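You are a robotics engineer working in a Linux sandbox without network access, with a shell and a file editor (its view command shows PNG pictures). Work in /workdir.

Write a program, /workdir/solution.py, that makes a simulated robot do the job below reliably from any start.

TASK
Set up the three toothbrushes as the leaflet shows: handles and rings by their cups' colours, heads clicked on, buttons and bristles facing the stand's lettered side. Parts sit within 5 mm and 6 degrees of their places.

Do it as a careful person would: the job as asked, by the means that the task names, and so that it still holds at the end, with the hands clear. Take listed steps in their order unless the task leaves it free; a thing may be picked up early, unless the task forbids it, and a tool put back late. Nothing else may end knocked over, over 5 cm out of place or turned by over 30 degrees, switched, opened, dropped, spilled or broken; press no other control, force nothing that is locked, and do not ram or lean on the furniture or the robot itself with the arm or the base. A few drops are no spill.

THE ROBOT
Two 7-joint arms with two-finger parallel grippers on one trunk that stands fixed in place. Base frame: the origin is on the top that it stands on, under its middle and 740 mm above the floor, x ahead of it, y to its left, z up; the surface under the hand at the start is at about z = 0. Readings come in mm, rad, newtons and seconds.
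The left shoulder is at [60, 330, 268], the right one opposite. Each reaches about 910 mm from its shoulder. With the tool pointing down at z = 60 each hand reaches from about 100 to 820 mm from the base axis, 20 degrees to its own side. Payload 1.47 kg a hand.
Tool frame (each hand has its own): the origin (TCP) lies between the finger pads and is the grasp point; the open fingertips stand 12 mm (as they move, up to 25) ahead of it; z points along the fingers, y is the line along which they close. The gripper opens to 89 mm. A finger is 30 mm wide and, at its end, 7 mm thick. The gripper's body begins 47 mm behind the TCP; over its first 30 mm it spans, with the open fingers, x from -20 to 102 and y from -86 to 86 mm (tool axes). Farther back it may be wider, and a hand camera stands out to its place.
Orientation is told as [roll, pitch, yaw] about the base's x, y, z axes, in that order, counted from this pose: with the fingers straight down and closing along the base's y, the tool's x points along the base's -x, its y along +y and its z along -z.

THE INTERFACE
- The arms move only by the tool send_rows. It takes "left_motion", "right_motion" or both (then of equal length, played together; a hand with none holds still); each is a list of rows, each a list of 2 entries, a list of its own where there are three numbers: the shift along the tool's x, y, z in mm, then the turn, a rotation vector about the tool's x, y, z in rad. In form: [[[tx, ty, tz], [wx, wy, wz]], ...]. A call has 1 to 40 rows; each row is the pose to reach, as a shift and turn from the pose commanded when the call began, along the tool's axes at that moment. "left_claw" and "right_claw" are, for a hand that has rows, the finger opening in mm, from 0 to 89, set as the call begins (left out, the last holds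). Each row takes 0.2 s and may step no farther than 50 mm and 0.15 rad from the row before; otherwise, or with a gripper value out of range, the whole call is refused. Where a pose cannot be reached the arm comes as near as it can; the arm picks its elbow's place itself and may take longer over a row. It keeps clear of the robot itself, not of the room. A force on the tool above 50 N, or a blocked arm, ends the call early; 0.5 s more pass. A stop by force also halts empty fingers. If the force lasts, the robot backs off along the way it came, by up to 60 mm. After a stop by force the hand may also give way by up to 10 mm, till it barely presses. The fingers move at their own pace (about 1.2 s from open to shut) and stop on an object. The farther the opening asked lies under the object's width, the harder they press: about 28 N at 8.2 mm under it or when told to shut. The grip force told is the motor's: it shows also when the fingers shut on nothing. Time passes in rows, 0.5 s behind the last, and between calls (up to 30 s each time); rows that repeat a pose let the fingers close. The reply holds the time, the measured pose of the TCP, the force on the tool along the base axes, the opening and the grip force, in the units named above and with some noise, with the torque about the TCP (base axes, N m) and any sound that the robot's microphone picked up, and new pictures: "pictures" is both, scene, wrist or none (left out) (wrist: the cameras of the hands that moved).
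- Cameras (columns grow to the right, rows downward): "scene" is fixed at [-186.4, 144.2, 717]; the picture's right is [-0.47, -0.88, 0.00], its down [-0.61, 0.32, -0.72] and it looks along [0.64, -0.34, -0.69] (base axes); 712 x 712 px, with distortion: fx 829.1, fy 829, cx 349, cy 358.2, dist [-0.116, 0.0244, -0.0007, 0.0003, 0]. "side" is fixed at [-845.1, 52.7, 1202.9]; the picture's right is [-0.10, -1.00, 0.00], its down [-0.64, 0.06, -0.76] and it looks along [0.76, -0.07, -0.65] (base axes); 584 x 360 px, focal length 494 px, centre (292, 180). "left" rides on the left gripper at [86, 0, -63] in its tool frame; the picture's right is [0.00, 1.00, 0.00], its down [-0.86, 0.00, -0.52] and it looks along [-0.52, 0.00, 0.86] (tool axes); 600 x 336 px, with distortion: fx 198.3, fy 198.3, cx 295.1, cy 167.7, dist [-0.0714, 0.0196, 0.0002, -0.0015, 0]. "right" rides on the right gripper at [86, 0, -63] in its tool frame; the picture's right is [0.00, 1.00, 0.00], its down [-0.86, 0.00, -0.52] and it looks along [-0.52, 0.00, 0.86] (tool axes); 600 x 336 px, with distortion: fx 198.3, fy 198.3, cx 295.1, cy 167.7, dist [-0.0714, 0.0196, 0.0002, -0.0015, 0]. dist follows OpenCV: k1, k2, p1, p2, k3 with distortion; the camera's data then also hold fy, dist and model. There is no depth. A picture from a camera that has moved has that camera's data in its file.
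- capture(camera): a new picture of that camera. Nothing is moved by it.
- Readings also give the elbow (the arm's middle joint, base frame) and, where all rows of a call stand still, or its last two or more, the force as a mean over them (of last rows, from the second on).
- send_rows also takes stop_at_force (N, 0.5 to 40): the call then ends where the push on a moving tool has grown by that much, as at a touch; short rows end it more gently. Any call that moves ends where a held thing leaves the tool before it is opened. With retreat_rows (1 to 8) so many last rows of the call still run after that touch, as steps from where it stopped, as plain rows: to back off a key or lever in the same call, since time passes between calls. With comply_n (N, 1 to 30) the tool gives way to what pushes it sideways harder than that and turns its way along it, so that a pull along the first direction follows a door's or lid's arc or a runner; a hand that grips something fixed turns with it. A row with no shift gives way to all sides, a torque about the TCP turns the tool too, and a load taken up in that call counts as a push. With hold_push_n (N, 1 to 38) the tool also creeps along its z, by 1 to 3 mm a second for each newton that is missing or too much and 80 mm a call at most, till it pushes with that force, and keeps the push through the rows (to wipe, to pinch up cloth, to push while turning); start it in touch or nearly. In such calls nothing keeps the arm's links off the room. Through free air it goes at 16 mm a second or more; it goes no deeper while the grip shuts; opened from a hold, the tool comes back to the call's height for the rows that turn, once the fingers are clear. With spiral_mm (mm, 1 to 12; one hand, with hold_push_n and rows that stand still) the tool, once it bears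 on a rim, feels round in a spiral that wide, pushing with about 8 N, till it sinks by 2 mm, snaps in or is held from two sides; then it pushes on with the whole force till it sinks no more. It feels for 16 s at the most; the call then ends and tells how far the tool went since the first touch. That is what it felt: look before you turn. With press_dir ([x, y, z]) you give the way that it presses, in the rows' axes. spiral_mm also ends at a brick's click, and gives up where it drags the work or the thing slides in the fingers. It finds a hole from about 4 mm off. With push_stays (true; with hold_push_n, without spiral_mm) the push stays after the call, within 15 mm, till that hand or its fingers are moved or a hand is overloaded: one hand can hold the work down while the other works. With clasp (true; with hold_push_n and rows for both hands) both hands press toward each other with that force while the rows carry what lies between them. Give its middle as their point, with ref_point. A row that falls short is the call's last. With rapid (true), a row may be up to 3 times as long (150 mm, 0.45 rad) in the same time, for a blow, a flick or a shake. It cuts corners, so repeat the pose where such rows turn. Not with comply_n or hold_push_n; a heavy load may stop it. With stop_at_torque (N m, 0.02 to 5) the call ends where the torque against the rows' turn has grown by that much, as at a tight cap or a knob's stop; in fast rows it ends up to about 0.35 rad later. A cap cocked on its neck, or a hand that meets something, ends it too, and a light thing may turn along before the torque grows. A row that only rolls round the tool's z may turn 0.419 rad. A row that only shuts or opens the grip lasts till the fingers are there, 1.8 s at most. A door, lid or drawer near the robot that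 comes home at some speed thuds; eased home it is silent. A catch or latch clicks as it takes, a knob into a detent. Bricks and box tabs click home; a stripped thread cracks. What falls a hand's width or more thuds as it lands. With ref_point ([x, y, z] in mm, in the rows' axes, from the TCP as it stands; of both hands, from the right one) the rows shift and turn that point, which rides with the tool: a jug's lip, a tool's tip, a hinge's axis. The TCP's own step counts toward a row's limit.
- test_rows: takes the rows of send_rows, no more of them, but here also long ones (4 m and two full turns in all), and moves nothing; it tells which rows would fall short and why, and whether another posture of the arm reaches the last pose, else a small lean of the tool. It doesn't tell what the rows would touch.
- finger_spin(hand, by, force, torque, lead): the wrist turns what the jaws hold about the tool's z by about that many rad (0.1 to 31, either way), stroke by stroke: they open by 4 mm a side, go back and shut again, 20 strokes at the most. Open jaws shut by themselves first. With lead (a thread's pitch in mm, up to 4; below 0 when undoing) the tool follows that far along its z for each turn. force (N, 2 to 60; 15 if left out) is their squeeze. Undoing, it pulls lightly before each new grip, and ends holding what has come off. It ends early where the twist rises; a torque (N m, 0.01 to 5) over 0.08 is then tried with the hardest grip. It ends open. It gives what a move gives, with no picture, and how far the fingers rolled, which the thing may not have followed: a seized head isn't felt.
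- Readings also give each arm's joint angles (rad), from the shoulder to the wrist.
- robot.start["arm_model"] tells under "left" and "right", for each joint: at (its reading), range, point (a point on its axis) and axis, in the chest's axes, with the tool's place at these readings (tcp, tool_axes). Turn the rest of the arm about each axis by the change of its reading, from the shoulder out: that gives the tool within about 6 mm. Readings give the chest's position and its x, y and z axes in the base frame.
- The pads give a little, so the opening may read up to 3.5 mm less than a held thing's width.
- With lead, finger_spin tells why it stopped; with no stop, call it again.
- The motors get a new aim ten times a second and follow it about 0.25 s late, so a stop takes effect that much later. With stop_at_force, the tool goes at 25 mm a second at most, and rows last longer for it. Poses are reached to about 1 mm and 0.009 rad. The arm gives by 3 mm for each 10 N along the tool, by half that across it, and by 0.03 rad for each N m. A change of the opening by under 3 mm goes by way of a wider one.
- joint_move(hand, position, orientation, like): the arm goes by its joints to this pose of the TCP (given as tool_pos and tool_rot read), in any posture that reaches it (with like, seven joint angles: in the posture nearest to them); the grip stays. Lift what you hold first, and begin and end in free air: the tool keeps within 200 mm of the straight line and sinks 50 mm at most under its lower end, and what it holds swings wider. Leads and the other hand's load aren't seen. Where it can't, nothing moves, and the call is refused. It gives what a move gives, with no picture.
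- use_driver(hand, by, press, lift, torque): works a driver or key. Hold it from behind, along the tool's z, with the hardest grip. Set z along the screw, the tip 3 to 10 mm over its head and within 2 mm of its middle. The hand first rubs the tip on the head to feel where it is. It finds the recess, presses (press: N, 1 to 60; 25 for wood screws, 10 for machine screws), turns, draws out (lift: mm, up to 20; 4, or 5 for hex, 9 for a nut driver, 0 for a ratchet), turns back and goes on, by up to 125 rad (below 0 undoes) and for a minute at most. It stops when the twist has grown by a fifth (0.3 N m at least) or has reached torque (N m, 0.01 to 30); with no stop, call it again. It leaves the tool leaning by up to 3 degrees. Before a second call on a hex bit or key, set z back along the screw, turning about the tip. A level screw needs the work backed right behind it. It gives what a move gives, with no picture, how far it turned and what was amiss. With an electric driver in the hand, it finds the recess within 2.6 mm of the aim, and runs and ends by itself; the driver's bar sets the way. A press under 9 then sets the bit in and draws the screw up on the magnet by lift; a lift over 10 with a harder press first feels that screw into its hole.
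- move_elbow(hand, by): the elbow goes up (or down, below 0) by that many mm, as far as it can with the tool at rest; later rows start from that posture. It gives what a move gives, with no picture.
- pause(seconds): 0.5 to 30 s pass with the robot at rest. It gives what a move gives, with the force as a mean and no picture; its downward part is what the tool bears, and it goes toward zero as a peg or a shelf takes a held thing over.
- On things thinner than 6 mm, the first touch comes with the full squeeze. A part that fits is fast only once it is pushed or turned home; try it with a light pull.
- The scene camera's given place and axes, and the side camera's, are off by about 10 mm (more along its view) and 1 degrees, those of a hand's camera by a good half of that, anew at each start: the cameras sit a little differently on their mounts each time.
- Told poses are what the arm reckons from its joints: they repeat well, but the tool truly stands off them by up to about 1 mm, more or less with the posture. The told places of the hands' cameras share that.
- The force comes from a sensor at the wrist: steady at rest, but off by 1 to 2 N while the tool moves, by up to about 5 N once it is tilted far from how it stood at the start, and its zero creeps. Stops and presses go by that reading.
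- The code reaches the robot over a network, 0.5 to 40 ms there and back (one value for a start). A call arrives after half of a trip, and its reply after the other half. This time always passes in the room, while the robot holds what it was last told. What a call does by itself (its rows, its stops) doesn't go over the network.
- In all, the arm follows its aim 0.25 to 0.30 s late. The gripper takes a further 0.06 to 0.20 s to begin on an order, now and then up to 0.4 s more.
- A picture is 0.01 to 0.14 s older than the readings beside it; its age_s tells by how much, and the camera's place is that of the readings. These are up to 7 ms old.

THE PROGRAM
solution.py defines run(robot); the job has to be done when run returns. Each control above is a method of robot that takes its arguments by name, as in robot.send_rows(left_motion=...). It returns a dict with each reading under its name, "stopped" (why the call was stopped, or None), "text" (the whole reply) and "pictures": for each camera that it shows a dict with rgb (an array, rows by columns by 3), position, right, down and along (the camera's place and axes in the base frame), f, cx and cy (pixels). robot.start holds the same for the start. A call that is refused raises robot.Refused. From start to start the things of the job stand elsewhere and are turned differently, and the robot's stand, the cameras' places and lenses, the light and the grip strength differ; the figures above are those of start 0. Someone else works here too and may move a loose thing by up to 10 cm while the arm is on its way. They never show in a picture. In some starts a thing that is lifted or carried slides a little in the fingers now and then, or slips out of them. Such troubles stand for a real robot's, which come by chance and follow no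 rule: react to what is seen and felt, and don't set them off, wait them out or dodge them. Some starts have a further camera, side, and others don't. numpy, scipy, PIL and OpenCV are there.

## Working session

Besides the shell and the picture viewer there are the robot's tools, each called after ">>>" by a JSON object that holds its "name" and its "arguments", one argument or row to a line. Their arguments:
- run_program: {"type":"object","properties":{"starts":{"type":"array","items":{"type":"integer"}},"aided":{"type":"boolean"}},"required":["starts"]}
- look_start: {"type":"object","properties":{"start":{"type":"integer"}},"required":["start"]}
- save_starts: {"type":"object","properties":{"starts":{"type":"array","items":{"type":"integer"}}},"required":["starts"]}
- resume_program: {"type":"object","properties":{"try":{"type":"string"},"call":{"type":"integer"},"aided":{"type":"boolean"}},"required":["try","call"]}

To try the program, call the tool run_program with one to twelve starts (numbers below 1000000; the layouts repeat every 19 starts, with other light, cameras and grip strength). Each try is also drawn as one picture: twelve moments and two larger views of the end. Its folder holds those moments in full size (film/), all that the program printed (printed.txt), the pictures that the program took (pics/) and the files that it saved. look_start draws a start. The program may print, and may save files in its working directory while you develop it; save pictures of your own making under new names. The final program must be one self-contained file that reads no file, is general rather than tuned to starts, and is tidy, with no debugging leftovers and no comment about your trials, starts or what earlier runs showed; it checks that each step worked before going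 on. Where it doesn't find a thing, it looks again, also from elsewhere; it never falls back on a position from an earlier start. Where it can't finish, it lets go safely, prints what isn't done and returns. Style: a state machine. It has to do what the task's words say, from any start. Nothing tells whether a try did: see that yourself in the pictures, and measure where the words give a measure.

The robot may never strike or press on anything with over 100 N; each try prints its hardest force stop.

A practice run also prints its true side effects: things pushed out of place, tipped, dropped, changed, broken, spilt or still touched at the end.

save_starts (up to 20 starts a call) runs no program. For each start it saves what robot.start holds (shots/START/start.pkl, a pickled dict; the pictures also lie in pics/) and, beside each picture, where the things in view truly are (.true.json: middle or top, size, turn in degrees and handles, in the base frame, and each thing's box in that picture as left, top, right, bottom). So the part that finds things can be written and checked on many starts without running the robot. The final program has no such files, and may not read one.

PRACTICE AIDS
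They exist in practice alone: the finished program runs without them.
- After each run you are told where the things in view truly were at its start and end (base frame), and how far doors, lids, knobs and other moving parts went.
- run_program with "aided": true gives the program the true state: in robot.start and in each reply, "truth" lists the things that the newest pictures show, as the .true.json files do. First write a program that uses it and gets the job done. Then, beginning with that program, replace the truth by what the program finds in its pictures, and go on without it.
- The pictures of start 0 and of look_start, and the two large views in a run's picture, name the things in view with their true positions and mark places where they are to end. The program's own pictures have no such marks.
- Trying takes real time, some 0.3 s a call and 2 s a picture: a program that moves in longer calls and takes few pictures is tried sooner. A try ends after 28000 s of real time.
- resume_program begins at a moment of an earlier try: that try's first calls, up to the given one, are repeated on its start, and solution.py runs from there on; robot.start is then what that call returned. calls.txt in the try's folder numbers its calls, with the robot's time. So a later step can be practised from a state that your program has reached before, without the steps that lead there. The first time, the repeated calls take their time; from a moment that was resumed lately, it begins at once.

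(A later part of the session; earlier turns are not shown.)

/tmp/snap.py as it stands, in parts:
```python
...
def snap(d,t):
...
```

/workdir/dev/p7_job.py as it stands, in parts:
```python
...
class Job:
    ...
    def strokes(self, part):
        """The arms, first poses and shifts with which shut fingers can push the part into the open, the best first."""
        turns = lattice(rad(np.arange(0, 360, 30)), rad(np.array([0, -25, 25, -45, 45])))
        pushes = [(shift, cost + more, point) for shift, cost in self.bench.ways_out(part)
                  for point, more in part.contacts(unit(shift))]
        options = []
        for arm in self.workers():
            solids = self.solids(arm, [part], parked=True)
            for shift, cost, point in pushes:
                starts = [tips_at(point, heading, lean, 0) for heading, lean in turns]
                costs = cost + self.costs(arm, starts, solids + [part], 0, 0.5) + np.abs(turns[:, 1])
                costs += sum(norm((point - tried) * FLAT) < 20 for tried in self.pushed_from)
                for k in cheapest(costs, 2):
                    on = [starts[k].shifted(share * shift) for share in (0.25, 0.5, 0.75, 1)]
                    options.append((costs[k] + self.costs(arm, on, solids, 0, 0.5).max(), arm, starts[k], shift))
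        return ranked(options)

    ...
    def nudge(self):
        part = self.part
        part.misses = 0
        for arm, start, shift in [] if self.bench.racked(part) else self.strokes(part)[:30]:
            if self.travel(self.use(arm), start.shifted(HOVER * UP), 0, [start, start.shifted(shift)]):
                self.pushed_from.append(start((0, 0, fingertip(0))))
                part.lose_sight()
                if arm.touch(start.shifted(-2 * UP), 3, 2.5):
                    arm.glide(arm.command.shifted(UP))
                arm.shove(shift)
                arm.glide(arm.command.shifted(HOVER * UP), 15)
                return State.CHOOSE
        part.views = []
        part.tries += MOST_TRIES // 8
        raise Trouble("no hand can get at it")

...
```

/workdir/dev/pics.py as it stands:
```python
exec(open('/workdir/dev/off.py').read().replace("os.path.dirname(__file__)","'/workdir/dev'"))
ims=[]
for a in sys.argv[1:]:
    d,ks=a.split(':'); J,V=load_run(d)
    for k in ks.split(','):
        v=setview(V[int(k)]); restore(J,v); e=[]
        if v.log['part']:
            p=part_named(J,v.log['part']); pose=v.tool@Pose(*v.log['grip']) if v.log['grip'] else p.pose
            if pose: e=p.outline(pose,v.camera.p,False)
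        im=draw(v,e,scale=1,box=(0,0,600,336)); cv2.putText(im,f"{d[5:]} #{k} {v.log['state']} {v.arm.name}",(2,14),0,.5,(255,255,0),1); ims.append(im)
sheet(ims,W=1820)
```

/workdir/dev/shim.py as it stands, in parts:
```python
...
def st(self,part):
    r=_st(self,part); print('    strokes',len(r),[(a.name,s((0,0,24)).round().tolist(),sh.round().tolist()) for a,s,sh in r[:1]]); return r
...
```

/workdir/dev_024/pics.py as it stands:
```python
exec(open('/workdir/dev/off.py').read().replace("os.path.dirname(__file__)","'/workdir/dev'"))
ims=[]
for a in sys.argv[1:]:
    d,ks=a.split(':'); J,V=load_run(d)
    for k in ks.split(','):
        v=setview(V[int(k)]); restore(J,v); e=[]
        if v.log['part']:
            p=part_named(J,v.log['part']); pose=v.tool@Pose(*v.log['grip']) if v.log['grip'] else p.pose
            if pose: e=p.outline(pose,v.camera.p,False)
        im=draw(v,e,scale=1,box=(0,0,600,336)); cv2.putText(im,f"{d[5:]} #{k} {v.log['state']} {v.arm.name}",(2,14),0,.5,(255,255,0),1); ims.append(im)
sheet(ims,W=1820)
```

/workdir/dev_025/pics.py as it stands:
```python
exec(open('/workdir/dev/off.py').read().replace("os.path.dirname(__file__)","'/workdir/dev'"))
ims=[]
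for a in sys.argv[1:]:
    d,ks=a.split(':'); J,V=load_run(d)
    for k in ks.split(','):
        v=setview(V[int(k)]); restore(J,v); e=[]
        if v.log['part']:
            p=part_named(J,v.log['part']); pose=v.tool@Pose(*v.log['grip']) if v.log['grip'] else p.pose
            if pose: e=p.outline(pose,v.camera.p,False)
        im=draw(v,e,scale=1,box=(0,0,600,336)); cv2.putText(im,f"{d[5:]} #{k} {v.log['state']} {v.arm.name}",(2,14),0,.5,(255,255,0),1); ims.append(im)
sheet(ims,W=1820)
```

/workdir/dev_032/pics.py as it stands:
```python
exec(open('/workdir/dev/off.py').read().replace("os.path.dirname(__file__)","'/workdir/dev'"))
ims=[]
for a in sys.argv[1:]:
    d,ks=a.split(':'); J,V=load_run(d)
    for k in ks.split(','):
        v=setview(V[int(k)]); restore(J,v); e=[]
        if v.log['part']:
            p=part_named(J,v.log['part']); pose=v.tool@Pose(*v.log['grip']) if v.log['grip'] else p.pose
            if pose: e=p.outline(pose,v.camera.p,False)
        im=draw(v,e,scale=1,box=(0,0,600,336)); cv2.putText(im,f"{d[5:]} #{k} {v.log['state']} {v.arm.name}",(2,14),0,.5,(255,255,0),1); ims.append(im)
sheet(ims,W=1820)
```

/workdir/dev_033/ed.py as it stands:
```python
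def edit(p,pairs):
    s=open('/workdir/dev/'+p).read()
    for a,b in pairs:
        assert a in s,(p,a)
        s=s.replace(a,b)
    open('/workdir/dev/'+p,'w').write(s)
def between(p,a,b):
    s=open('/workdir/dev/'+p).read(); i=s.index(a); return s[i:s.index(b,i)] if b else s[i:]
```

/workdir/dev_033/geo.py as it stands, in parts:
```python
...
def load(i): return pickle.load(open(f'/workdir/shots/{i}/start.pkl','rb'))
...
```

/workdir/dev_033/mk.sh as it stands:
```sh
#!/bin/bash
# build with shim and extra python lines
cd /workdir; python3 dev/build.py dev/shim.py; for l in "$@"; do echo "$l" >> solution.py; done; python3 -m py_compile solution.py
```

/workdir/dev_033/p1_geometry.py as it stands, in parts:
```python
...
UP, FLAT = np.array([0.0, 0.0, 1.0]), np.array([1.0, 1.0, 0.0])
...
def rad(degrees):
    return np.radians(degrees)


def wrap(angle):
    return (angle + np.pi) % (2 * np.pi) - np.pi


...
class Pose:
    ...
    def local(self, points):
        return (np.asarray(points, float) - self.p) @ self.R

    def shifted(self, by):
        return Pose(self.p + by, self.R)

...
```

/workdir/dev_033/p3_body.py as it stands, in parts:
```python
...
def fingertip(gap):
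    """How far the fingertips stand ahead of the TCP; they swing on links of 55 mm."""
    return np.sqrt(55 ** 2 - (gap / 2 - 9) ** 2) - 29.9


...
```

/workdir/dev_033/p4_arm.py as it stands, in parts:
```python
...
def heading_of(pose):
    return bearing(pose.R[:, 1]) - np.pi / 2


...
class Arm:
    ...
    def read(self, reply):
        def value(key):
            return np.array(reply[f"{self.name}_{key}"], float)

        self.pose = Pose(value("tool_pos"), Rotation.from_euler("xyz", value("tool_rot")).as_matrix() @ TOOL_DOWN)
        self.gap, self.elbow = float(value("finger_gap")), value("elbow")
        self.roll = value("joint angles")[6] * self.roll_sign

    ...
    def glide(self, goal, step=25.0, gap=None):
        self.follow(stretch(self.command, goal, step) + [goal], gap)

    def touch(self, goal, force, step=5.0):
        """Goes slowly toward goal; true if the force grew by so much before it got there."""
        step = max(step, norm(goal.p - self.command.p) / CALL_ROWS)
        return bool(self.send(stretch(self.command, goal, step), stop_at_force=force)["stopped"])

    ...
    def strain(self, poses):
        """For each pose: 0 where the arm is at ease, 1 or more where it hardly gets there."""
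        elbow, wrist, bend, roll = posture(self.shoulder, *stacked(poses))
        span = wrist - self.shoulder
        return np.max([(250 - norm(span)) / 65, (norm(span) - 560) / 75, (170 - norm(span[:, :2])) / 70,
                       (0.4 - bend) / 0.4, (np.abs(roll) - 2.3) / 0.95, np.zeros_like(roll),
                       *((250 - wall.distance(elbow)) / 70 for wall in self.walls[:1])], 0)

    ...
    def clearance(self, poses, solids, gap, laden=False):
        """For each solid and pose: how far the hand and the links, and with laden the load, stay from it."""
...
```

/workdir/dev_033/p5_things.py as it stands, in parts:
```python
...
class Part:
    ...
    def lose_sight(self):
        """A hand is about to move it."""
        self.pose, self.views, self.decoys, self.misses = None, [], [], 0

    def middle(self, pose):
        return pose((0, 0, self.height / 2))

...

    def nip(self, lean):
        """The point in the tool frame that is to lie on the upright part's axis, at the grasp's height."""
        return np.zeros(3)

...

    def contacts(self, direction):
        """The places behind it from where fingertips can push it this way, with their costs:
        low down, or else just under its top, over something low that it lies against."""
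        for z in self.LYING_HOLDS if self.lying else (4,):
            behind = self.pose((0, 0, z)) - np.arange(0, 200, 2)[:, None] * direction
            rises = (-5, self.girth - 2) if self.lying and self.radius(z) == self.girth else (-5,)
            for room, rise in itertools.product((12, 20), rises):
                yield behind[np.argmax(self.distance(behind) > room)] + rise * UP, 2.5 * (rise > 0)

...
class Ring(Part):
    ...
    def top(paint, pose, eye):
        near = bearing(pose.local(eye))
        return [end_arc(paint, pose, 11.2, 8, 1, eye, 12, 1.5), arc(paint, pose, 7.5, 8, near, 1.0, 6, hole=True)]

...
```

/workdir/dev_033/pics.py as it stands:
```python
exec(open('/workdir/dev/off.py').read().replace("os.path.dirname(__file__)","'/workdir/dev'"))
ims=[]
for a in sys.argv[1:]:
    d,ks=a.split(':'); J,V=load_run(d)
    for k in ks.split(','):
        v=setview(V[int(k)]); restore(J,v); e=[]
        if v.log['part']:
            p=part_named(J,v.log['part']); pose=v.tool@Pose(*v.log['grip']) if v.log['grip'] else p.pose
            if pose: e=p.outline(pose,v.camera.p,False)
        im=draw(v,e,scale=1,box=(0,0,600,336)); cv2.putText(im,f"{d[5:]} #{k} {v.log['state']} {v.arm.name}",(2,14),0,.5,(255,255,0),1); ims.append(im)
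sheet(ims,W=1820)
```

View /tmp/a.png

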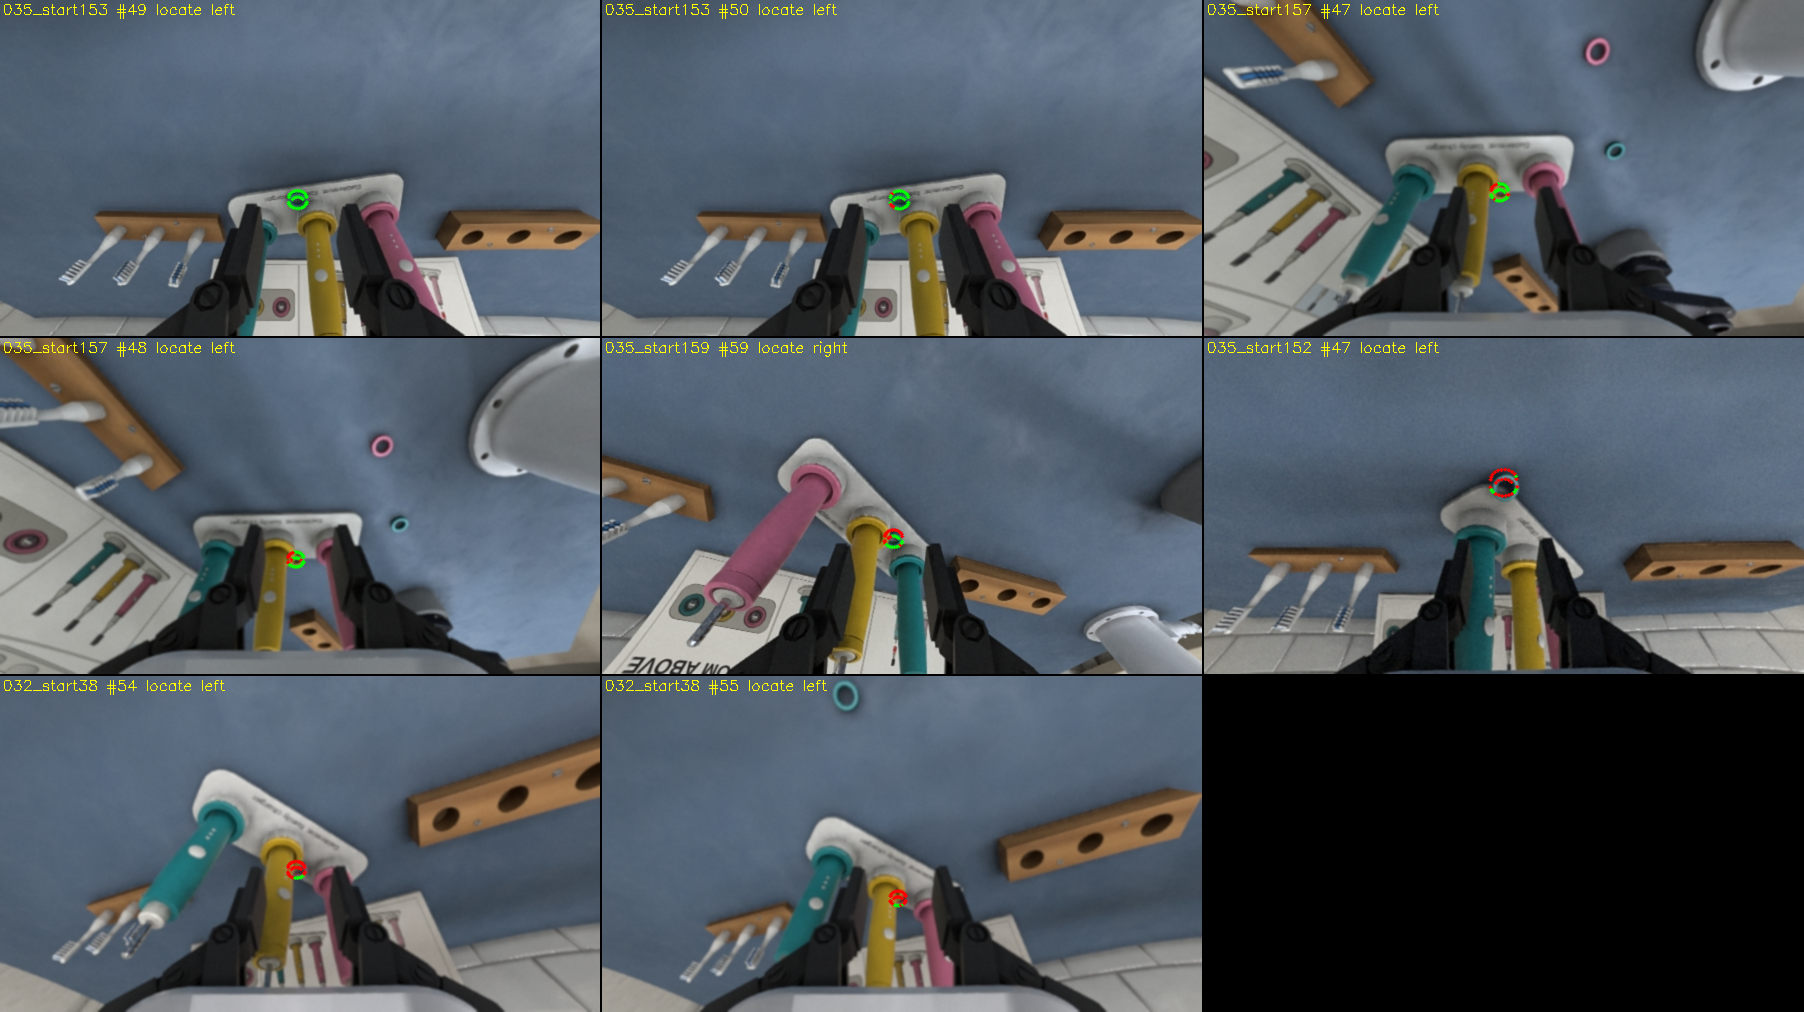

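```bash
cd /workdir; python3 - <<'E'
import glob,re,collections,os
n=0; ev=collections.Counter(); L=[]
for d in sorted(glob.glob('runs/0[1-3]*_start*')):
    f=d+'/printed.txt'
    if not os.path.exists(f): continue
    T=[l.rstrip() for l in open(f) if not l.startswith('....')]
    n+=1
    for i,l in enumerate(T):
        if re.match(r'\w+ \(.*\): .*(slipped|left the|something fell|leaves|no longer)',l) :
            forced=any('FORCED' in x for x in T[max(0,i-4):i])
            if not forced: L.append((d[5:],l[:90]))
print(n,len(L))
for x in L: print(*x)
E
cat dev/p1_geometry.py | sed -n 20,110p
```

```text
114 31
019_start4 place (yellow ring): stopped in row 14 (left hand): the held thing left the tool; the comm
019_start5 place (head for the pink handle): it slipped out of the fingers
021_start8 place (yellow handle): stopped in row 1 (left hand): the held thing left the tool; the com
024_start19 place (teal ring): stopped in row 3 (left hand): the held thing left the tool; the command
024_start26 place (head for the yellow handle): stopped in row 8 (right hand): the held thing left the
024_start4 place (head for the yellow handle): stopped in row 8 (left hand): the held thing left the 
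024_start4 place (head for the yellow handle): it slipped out of the fingers
024_start4 place (head for the yellow handle): stopped in row 1 (left hand): the held thing left the 
024_start5 place (head for the yellow handle): it slipped out of the fingers
024_start5 place (head for the pink handle): stopped in row 7 (right hand): the held thing left the t
025_start23 carry (teal handle): it slipped out of the fingers
025_start23 place (teal handle): something fell
025_start23 place (yellow ring): it slipped out of the fingers
025_start24 carry (pink handle): it slipped out of the fingers
025_start26 carry (pink handle): it slipped out of the fingers
025_start26 carry (head for the yellow handle): it slipped out of the fingers
025_start27 carry (head for the pink handle): stopped in row 7 (left hand): the held thing left the to
025_start28 carry (teal handle): stopped in row 8 (right hand): the held thing left the tool; the comm
025_start28 place (teal ring): stopped in row 8 (left hand): the held thing left the tool; the command
025_start31 carry (head for the teal handle): stopped in row 8 (right hand): the held thing left the t
025_start31 place (head for the teal handle): something fell
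029_start31 place (head for the teal handle): stopped in row 8 (right hand): the held thing left the t
032_start34 carry (teal handle): it slipped out of the fingers
032_start35 carry (teal handle): something fell
032_start42 carry (head for the teal handle): it slipped out of the fingers
033_start100 place (teal handle): it slipped out of the fingers
033_start100 place (teal handle): it slipped out of the fingers
033_start106 place (pink ring): stopped in row 2 (left hand): the held thing left the tool; the command
035_start152 place (head for the yellow handle): stopped in row 8 (right hand): the held thing left the
035_start153 carry (head for the pink handle): stopped in row 7 (left hand): the held thing left the to
035_start162 pick (head for the yellow handle): it slipped out of the fingers


# ----------------------------------------------------------------------------
# Geometry (mm and rad, base frame unless said otherwise)
# ----------------------------------------------------------------------------

def rad(degrees):
    return np.radians(degrees)


def wrap(angle):
    return (angle + np.pi) % (2 * np.pi) - np.pi


def norm(v):
    return np.sqrt(np.einsum("...i,...i", v, v))


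def unit(v):
    return v / np.maximum(norm(v), 1e-9)[..., None]


def bearing(v):
    return np.arctan2(v[..., 1], v[..., 0])


def level(angle):
    """The level unit vector with this bearing."""
    return np.stack([np.cos(angle), np.sin(angle), np.zeros_like(angle, float)], -1)


def turn(x, y, z):
    """The matrix of a rotation vector."""
    return cv2.Rodrigues(np.array([x, y, z], float))[0]


def aim(heading, lean=0.0):
    """Tool axes with the camera looking along heading and the fingers tipped that way by lean."""
    return turn(0, 0, heading) @ turn(0, -lean, 0) @ TOOL_DOWN


def lattice(*axes):
    """Every combination of the given coordinates, one to a row."""
    return np.stack(np.meshgrid(*axes, indexing="ij"), -1).reshape(-1, len(axes)).astype(float)


class Pose:
    """A place p and axes R (columns); calling it maps its own points to the outer frame."""

    def __init__(self, p=(0, 0, 0), R=None):
        self.p = np.array(p, float)
        self.R = np.eye(3) if R is None else R

    def __call__(self, points):
        return np.asarray(points, float) @ self.R.T + self.p

    def __matmul__(self, other):
        return Pose(self(other.p), self.R @ other.R)

    def inverse(self):
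        return Pose(-self.R.T @ self.p, self.R.T)

    def local(self, points):
        return (np.asarray(points, float) - self.p) @ self.R

    def shifted(self, by):
        return Pose(self.p + by, self.R)

    def nudged(self, step, pivot=0.0):
        """Shifted and turned along its own axes, about a point on its z."""
        R = turn(*step[3:6])
        return self @ Pose(step[:3] + pivot * (UP - R[:, 2]), R)

    def spun(self, angle):
        return Pose(self.p, self.R @ turn(0, 0, angle))

    @property
    def axis(self):
        return self.R[:, 2]

    @property
    def tilt(self):
        return np.arccos(np.clip(self.R[2, 2], -1, 1))

    @property
    def yaw(self):
        return bearing(self.R[:, 0])


def upright(p, yaw=0.0):
    return Pose(p, turn(0, 0, yaw))
```

```bash
cd /workdir; cp -r dev dev_035; cat > /tmp/e1.py <<'E'
exec(open('/workdir/dev/ed.py').read())
edit('p5_things.py',[('''    def nip(self, lean):
        """Only the fingertips' lower corners reach down beside it."""''','''    def contacts(self, direction):
        """It can also be dragged from on top."""
        yield from super().contacts(direction)
        yield self.middle(self.pose) + (2 + (self.girth if self.lying else self.height / 2)) * UP, 2.0

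    def nip(self, lean):
        """Only the fingertips' lower corners reach down beside it."""''')])
edit('p7_job.py',[("rad(np.array([0, -25, 25, -45, 45])))\n        pushes","rad(np.array([0, -25, 25, -45, 45, -55, -65])))\n        pushes"),
('''                self.pushed_from.append(start((0, 0, fingertip(0))))
                part.lose_sight()
                if arm.touch(start.shifted(-2 * UP), 3, 2.5):
                    arm.glide(arm.command.shifted(UP))
''','''                self.pushed_from.append(start((0, 0, fingertip(0))))
                on_top = arm.clearance([start.shifted(-4 * UP)], [part], 0)[1, 0] < 0
                part.lose_sight()
                if arm.touch(start.shifted(-(8 if on_top else 2) * UP), 3, 2.5):
                    arm.glide(arm.command.shifted(-UP if on_top else UP))
''')])
E
python3 /tmp/e1.py; bash dev/mk.sh; cat > /tmp/t1.py <<'E'
exec(open('/tmp/snap.py').read())
for run,t in (('035_start153',604),('035_start157',508),('035_start159',704),('035_start152',633),('032_start38',675)):
    J,V=snap('runs/'+run,t+1); p=J.part; st=J.bench.stand.pose
    t0=time.time(); S=J.strokes(p)
    print(run,p.name,np.round(st.p),round(np.degrees(st.yaw)),'local',np.round(st.local(p.pose.p)),len(S),round(time.time()-t0,1))
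    for a,s,sh in S[:3]:
        print('   ',a.name,'lean',round(np.degrees(np.arccos(-s.R[2,2]))),'head',round(np.degrees(wrap(heading_of(s)-st.yaw))),'tip',np.round(st.local(s((0,0,fingertip(0))))),'shift',np.round(sh@st.R),'strain',np.round(a.strain([s]),2))
E
python3 /tmp/t1.py
```

```text
2196 lines
035_start153 teal ring [ 413. -132.   -0.] -80 local [ 19. -32.   8.] 31 2.7
    right lean 45 head 50 tip [ 26. -24.  29.] shift [-14. -79.   0.] strain [0.]
    right lean 45 head 50 tip [ 26. -24.  29.] shift [-43. -67.   0.] strain [0.]
    right lean 45 head -130 tip [ 26. -24.  29.] shift [-14. -79.   0.] strain [0.31]
035_start157 yellow ring [285. -97.  -0.] 17 local [-24.  31.   8.] 15 2.7
    right lean 45 head -107 tip [-27.  21.  29.] shift [24. 76.  0.] strain [0.]
    right lean 45 head -77 tip [-22.  20.  29.] shift [51. 62.  0.] strain [0.]
    right lean 45 head -107 tip [-27.  21.  29.] shift [12. 38.  0.] strain [0.]
035_start159 teal ring [ 401. -121.    0.] 104 local [35.  8.  8.] 10 2.6
    left lean 55 head 76 tip [33. -1. 30.] shift [20. 78.  0.] strain [0.26]
    left lean 55 head 76 tip [33. -1. 30.] shift [-12.  79.   0.] strain [0.26]
    left lean 55 head 76 tip [33. -1. 30.] shift [48. 64.  0.] strain [0.26]
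035_start152 teal ring [ 435. -118.   -0.] -99 local [104. -46.  -0.] 31 3.0
    left lean 0 head 129 tip [104. -46.  10.] shift [-18. -78.   0.] strain [0.]
    left lean 25 head 99 tip [102. -32.  16.] shift [-47. -65.   0.] strain [0.]
    left lean 0 head 129 tip [104. -46.  10.] shift [-47. -65.   0.] strain [0.]
032_start38 pink ring [ 436. -118.    0.] -97 local [-34.  20.   8.] 7 3.0
    right lean 45 head -113 tip [-39.  10.  29.] shift [21. 77.  0.] strain [0.]
    right lean 45 head -83 tip [-33.  10.  29.] shift [49. 63.  0.] strain [0.2]
    right lean 45 head -113 tip [-39.  10.  29.] shift [49. 63.  0.] strain [0.]
```

```bash
cd /workdir; cat dev/shim.py | cut -c1-220; sed -n 890,896p runs/035_start153/calls.txt | cut -c1-150
```

```text
# ---- development instrumentation (never in the final file) ----
import pickle, time, copy
np.set_printoptions(precision=1,suppress=True,linewidth=200)
LOG=[]; ELB=[]; G={'truth':None,'t0':time.time(),'n':0,'sim':0}
_send=Arm.send
def send(self,poses,gap=None,pressing=False,**o):
    rb=self.robot
    if not hasattr(rb,'_sr'):
        rb._sr=rb.send_rows
        def sr(**k):
            r=rb._sr(**k); G['sim']=r['time']; G['rep']=r
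            if r.get('truth') and r.get('pictures'): G['truth']=r['truth']
            for n in ('left','right'):
                if n+'_motion' in k: ELB.append((n,r[n+'_tool_pos'],r[n+'_tool_rot'],r[n+'_elbow'],r[n+'_joint angles'],r['time']))
            x=[l[:120] for l in r['text'].split('\n') if l.startswith('heard') or 'out of reach' in l or ('stopped' in l and 'as was asked' not in l)]
            if x: print('      !',r['time'],*x); G['thud']=G.get('thud',0)+('thud' in str(x))
            return r
        rb.send_rows=sr
    return _send(self,poses,gap,pressing,**o)
Arm.send=send
_look=Arm.look
def look(self):
    v=_look(self); J=G['job']; b=J.bench; G['n']+=1; v.k=len(LOG)
    LOG.append(dict(arm=self.name,tool=(v.tool.p,v.tool.R),gap=v.gap,mount=(self.mount.p,self.mount.R),cal=self.calibrated,truth=G['truth'],time=G['sim'],
        part=J.part.name if J.part else None,state=G.get('state'),grip=(self.grip.p,self.grip.R) if self.load else None,
        parts={p.name:(p.pose.p,p.pose.R) for p in b.parts if p.pose},stand=(b.stand.pose.p,b.stand.pose.R,b.stand.order) if b.stand.pose else None))
    return v
Arm.look=look
def terr(part,pose):
    if not G['truth'] or pose is None: return ''
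    kind=type(part).__name__.lower()
    c=pose((0,-1.45 if kind=='head' else 0,part.height/2))
    T=[t for t in G['truth'] if kind in t['name'] and (kind=='head' or part.colour in t['name'])]
    if not T: return '(not in truth)'
    t=min(T,key=lambda t:norm(c-t['centre']))
    return f"err {c-t['centre']}"+(f" yaw {np.degrees(wrap(pose.yaw-rad(t['yaw']))):.1f}" if kind!='ring' else '')+f" tilt {np.degrees(pose.tilt):.1f}/{t['tilt']}"
_measure=measure
def measure(part,guess,views,spread,faced,*r):
    p,a=_measure(part,guess,views,spread,faced,*r)
    nm=[k for k,v in globals().items() if type(v) is tuple and k.isupper() and v[:5]==spread[:5]][0]
    if not G.get('quiet') and nm not in('SLID','RESTING','PROPPED'): print(f"    #{views[-1].k} {part.name[:16]} {nm}{'+' if faced else ''} a={a:.2f} d={p.p-guess.p} {terr(part,p)}")
    return p,a
_ml=measure_loose
def measure_loose(part,guess,views):
    p,a=_ml(part,guess,views)
    if not G.get('quiet') and guess.tilt>rad(40): print(f"    #{views[-1].k} {part.name[:16]} LYING x{len(views)} a={a:.2f} at {part.middle(p)} {terr(part,p)}")
    return p,a
_find=Bench.find
def find(self,part,views,*r):
    G['quiet']=True; ok=_find(self,part,views,*r); G['quiet']=False
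    if G.get('state')!='calibrate': print('    find',[v.k for v in views],ok and f"{part.middle(part.pose)} {terr(part,part.pose)}")
    return ok
Bench.find=find
def wrapstate(n):
    f=getattr(Job,n)
    def g(self):
        G['state']=n; print(f"[{G['sim']:.0f}s/{time.time()-G['t0']:.0f}] {n} {self.part.name if self.part and n!='choose' else ''}") if n!='choose' else None
        try: r=f(self)
        except Trouble: raise
        except Exception:
            import traceback; print(traceback.format_exc()); raise
        if n=='calibrate':
            for a in self.arms: print('    mount',a.name,a.mount.p,np.degrees(rotation_vector(a.mount.R)).round(2))
            s=self.bench.stand; print('    stand',s.pose((0,-6,0)),np.degrees(s.pose.yaw).round(1),s.order)
            print('    parts',*[(p.pose.p.round().astype(int).tolist() if p.pose else None) for p in self.bench.parts])
        return r
    setattr(Job,n,g)
for _s in State:
    if _s is not State.END: wrapstate(_s.name.lower())
_ho=Job.hover_over
def ho(self,part):
    r=_ho(self,part); print('    hover',self.arm.name,r and (np.degrees(r[:2]).round().tolist(),r[2]),'down' if self.setting_down else '','roll',round(self.arm.roll,2),'unreachable',G.pop('un',0)); return r
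Job.hover_over=ho
_cg=Job.check_grip
def cg(self,view):
    g=self.arm.grip; _cg(self,view); n=self.arm.grip
    print('    grip',n.p-g.p,np.degrees(rotation_vector(g.R.T@n.R)),terr(self.part,view.tool@n))
Job.check_grip=cg
_cs=Bench.check_seat
def cs(self,part,view):
    r=_cs(self,part,view); h=self.handles[part.colour]
    print('    seated',r,view.arm.name,'askew',[round(float(np.degrees(self.askew(p))),1) for p in (h,part) if p.pose and p.MARK is not None],round(float(part.faced),2)); return r
Bench.check_seat=cs
_ph=Job.push_home
def ph(self,goal):
    r=_ph(self,goal); print('    push',r,self.arm.pose.p-goal.p,'gap',self.arm.gap); return r
Job.push_home=ph
_re=Arm.reaches
def re_(self,poses):
    rb=self.robot
    if not hasattr(rb,'_tr'):
        rb._tr=rb.test_rows
        def tr(**k):
            t=time.time(); r=rb._tr(**k); G['tt']=G.get('tt',0)+time.time()-t; G['tn']=G.get('tn',0)+1; G['txt']=r['text']; return r
        rb.test_rows=tr
    r=_re(self,poses)
    if not r: G['un']=G.get('un',0)+1; G.setdefault('why',[]).append((self.name,G['sim'],G['txt'][:400],[(p.p,p.R) for p in poses]))
    return r
Arm.reaches=re_
def run(robot):
    J=G['job']=Job(robot)
    try: J.run()
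    finally:
        pickle.dump(LOG,open('log.pkl','wb')); pickle.dump(ELB,open('elb.pkl','wb')); pickle.dump(G.get('why',[]),open('why.pkl','wb')); print('.'*2400); print('pictures',G['n'],'troubles',J.troubles,'done',sum(p.done fo
MOST_TROUBLES=12
# forced drops for practising the recovery
DROPS={}
_follow=Arm.follow
def follow(self,poses,gap=None,in_free_air=False):
    J=G['job']
    if self.load and in_free_air and not J.setting_down and DROPS.get(self.load.name,0)>0 and norm((poses[-1].p-self.command.p)[:2])>100:
        DROPS[self.load.name]-=1
        rng=np.random.default_rng(int(abs(poses[-1].p[0]*1000))); k=int(len(poses)*rng.uniform(.05,1.0))
        if k: _follow(self,poses[:k],gap,True)
        print('    FORCED DROP',self.load.name,self.pose.p)
        load,self.load=self.load,None
        _send(self,poses[k:k+3],45.0,True); _send(self,[self.command]*6,0.0,True); self.load=load
        raise Trouble('dropped on purpose')
    return _follow(self,poses,gap,in_free_air)
Arm.follow=follow
# ---- resuming from a saved state ----
class _U(pickle.Unpickler):
    def find_class(s,m,n): return globals()[n] if n in globals() and not m.startswith('numpy') and n[0].isupper() and n!='Rotation' else super().find_class(m,n)
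def plain(o):
    if isinstance(o,(Pose,Block,Rod,Part,Stand,Leaflet,Bench)):
        k=id(o)
        if k not in plain.seen:
            plain.seen[k]=d={'__c':type(o).__name__}; d.update({a:([] if a=='views' else plain(b)) for a,b in vars(o).items()})
        return plain.seen[k]
    if isinstance(o,(list,tuple)): return type(o)(plain(x) for x in o)
    if isinstance(o,dict): return {a:plain(b) for a,b in o.items()}
    return o
def unplain(o,seen):
    if isinstance(o,dict) and '__c' in o:
        if id(o) not in seen:
            c=globals()[o['__c']]; x=seen[id(o)]=c.__new__(c)
            if issubclass(c,Part): x.__init__(o['colour'])
            vars(x).update({a:unplain(b,seen) for a,b in o.items() if a!='__c'})
        return seen[id(o)]
    if isinstance(o,(list,tuple)): return type(o)(unplain(x,seen) for x in o)
    if isinstance(o,dict): return {a:unplain(b,seen) for a,b in o.items()}
    return o
def snapshot(J):
    plain.seen={}
    return plain(dict(bench=J.bench,part=J.part,arm=J.arm.name,unreviewed=J.unreviewed,arms=[dict(mount=a.mount,calibrated=a.calibrated,balance=a.balance,walls=a.walls,load=a.load,grip=a.grip) for a in J.arms]))
SNAPS=[]
_choose=Job.choose
def choose(self):
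    SNAPS.append((G['sim'],snapshot(self))); return _choose(self)
Job.choose=choose
RESUME=None
_run=run
def run(robot):
    if RESUME:
        path,t,layout=RESUME
        S=unplain([s for s in pickle.load(open(path,'rb')) if s[0]<=t][-1][1],{})
        old=pickle.load(open(f'/workdir/shots/{layout}/start.pkl','rb'))
        robot.start={**old,**{k:v for k,v in robot.start.items() if k!='pictures'}}
        def survey(self):
            fx=self.bench.fixtures; self.bench=S['bench']; self.bench.fixtures=fx; self.part=S['part']; self.unreviewed=S['unreviewed']
            for a,d in zip(self.arms,S['arms']):
                vars(a).update(d)
                if a.name==S['arm']: self.arm=a
            return State.CHOOSE
        Job.survey=survey
    try: _run(robot)
    finally: pickle.dump(SNAPS,open('snaps.pkl','wb'))
_st=Job.strokes
def st(self,part):
    r=_st(self,part); print('    strokes',len(r),[(a.name,s((0,0,24)).round().tolist(),sh.round().tolist()) for a,s,sh in r[:1]]); return r
Job.strokes=st
_cc=Job.can_carry
def cc(self,part,grasp):
    r=_cc(self,part,grasp)
    if not r: print('    cannot carry',self.arm.name)
    return r
Job.can_carry=cc
UNTIL=None
_choose2=Job.choose
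def choose2(self):
    if UNTIL and [p for p in self.bench.parts if p.name==UNTIL][0].done: return State.FINISH
    return _choose2(self)
Job.choose=choose2
RANDOM_DROPS=0
_init=Job.__init__
def init(self,robot):
    _init(self,robot)
    if RANDOM_DROPS:
        rng=np.random.default_rng(int(robot.start['pictures']['scene']['rgb'].sum())); P=self.bench.parts
        DROPS.update({P[k].name:1 for k in rng.choice(9,RANDOM_DROPS,replace=False)})
Job.__init__=init
```

```bash
cd /workdir; grep -v '^\.\.\.\.' runs/035_start158/printed.txt | cut -c1-190 | sed -n 8,60p; python3 - <<'E'
import pickle,numpy as np
np.set_printoptions(precision=2,suppress=True,linewidth=200)
m=pickle.load(open('/workdir/shots/0/start.pkl','rb'))['arm_model']['left']; print(np.array(m['range']))
E
```

```text
    find [14, 15, 16] [ 34.8 213.3  13.8] err [-78.2  50.3 -74.2] yaw 94.6 tilt 89.2/0
[140s/313] locate yellow handle
    #17 yellow handle STANDING a=0.98 d=[-1.2  2.3  0. ] err [-1.5  0.6  0. ] yaw 25.0 tilt 1.1/0
    #17 yellow handle STANDING+ a=1.00 d=[-0.2  1.   0. ] err [-1.3  1.   0.1] yaw 4.8 tilt 1.6/0
[147s/323] pick yellow handle
    hover left ([-20.0, 0.0], 130.0)  roll 1.95 unreachable 0
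    #18 yellow handle STANDING a=1.00 d=[-0.1 -1.2  0. ] err [-1.4  0.2  0.1] yaw 4.8 tilt 1.4/0
    #18 yellow handle STANDING+ a=1.00 d=[ 0.9 -0.  -0. ] err [-0.9  0.2  0.1] yaw 1.9 tilt 1.2/0
[161s/344] carry yellow handle
    FORCED DROP yellow handle [212.   63.8 180. ]
carry (yellow handle): dropped on purpose
[165s/349] recover yellow handle
[174s/359] search yellow handle
    find [19, 20, 21] [237.3 131.4  14.8] err [-1.7  0.4  2.8] yaw -2.4 tilt 92.2/91
[198s/398] locate yellow handle
    #22 yellow handle LYING x1 a=0.91 at [237.7 131.7  14.1] err [-1.3  0.7  2.1] yaw -2.1 tilt 91.3/91
    #23 yellow handle LYING x2 a=0.95 at [238.  131.1  14. ] err [-1.   0.1  2. ] yaw -2.5 tilt 90.7/91
[235s/445] pick yellow handle
    hover left ([20.0, 30.0], 124.0) down roll -0.06 unreachable 0
    #24 yellow handle LYING x3 a=0.87 at [253.4 106.5  14.9] err [ 14.4 -24.5   2.9] yaw 178.0 tilt 86.5/91
[267s/486] locate yellow handle
[267s/486] pick yellow handle
    hover left ([20.0, -42.0], 124.0) down roll 3.07 unreachable 0
    #25 yellow handle LYING x3 a=0.90 at [253.2 106.6  14.6] err [ 14.2 -24.4   2.6] yaw 177.8 tilt 86.5/91
pick (yellow handle): the fingers met something on the way down
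[294s/519] recover yellow handle
[301s/525] locate yellow handle
[301s/525] pick yellow handle
    hover left ([200.0, -15.0], 124.0) down roll -0.13 unreachable 0
    #26 yellow handle LYING x3 a=0.87 at [253.2 106.1  14.1] err [ 14.2 -24.9   2.1] yaw 177.6 tilt 87.1/91
[344s/574] place yellow handle
      ! 357.6 stopped in row 3 (left hand): the arm was blocked (forearm on something outside); the commanded pose is now the measured
place (yellow handle): stopped in row 3 (left hand): the arm was blocked (forearm on something outside); the commanded pose is now the measured one
[360s/597] recover yellow handle
[367s/606] place yellow handle
place (yellow handle): there is no way to its place
[367s/610] recover yellow handle
[376s/620] place yellow handle
place (yellow handle): there is no way to its place
[376s/624] recover yellow handle
[384s/633] place yellow handle
place (yellow handle): there is no way to its place
[384s/638] recover yellow handle
[392s/647] place yellow handle
place (yellow handle): there is no way to its place
[392s/649] recover yellow handle
[392s/653] place yellow handle
place (yellow handle): there is no way to its place
[392s/655] recover yellow handle
[392s/661] place yellow handle
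place (yellow handle): there is no way to its place
[392s/663] recover yellow handle
[392s/668] place yellow handle
[[-3.05  3.05]
 [-2.02  2.06]
 [-3.05  3.05]
 [-0.05  3.16]
 [-3.05  3.05]
 [-1.66  3.11]
 [-3.05  3.05]]
```

```bash
cd /workdir; python3 dev/pics.py runs/035_start158:22,23,24,25,26; cat /tmp/d.py; python3 /tmp/d.py runs/035_start158 325 385 | cut -c1-200
```

```text
import pickle,numpy as np,sys
np.set_printoptions(precision=1,suppress=True,linewidth=170)
E=pickle.load(open(sys.argv[1]+'/elb.pkl','rb'))
for e in E:
    if float(sys.argv[2])<e[5]<float(sys.argv[3]): print(e[0],np.array(e[1]),np.degrees(e[2]),np.array(e[3]),e[5])
left [352.1 108.9 299.8] [  -0.1    5.8 -143.1] [-28.9 321.3 552. ] 326.7
left [300.7  78.9 300.2] [  0.   12.5 162. ] [-69.8 375.9 531.9] 328.9
left [281.2  67.2 300. ] [  0.   15.1 141.6] [-71.9 404.7 524. ] 330.0
left [280.7  66.8 199.5] [  0.   15.  141.8] [-56.2 392.1 535.1] 332.1
left [280.5  66.7  98.1] [  0.   15.  141.8] [  5.1 343.1 560.1] 334.1
left [280.7  66.5  97.8] [  0.   15.1 141.8] [  5.1 343.1 560.1] 335.1
left [280.8  66.2  96.7] [  0.1  15.1 141.8] [  6.1 341.  560.9] 337.0
left [280.4  65.9  32.7] [  0.   15.1 141.7] [ 85.9 292.9 562. ] 340.2
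left [281.   65.1  33. ] [  0.1  15.1 141.7] [ 85.9 292.9 562. ] 342.6
left [280.3  65.8  47.2] [  0.1  15.  141.8] [ 59.9 301.  564.1] 343.8
left [281.1  66.  263. ] [  0.1  15.  141.6] [-74.  397.  525.1] 346.1
left [287.8  30.1 289.5] [  0.3  23.  135. ] [-67.8 402.  527. ] 347.3
left [298.  -23.3 288.9] [  0.   35.9 124.8] [-10.  425.1 541. ] 349.5
left [309.3 -77.4 289.5] [  0.6  48.1 115.3] [ 48.  404.2 555.9] 350.7
left [ 320.5 -130.8  289. ] [  0.3  60.7 104.9] [165.  390.9 539.9] 352.1
left [ 330.8 -184.6  289.2] [ 1.4 72.9 96.1] [228.9 331.  513. ] 355.0
left [ 336.8 -234.   290. ] [-2.3 83.2 83. ] [314.9 319.9 420.9] 357.6
left [ 336.6 -220.4  290.5] [ 3.7 81.6 91.5] [298.9 324.  446.2] 358.4
left [ 334.  -202.   289.5] [ 2.1 77.4 93.2] [269.2 330.  480. ] 359.4
left [ 330.9 -184.2  289.7] [ 1.3 73.1 96. ] [232.9 334.8 509.8] 360.4
left [ 330.3 -230.   336. ] [ 1.2 73.1 95.9] [233. 322. 510.] 367.2
left [ 265.7 -230.3  339.3] [ 1.1 73.1 95.8] [174.  302.9 541.9] 375.5
left [ 331.1 -230.5  342.7] [ 1.1 73.2 95.8] [233.2 325.1 510. ] 383.6
```

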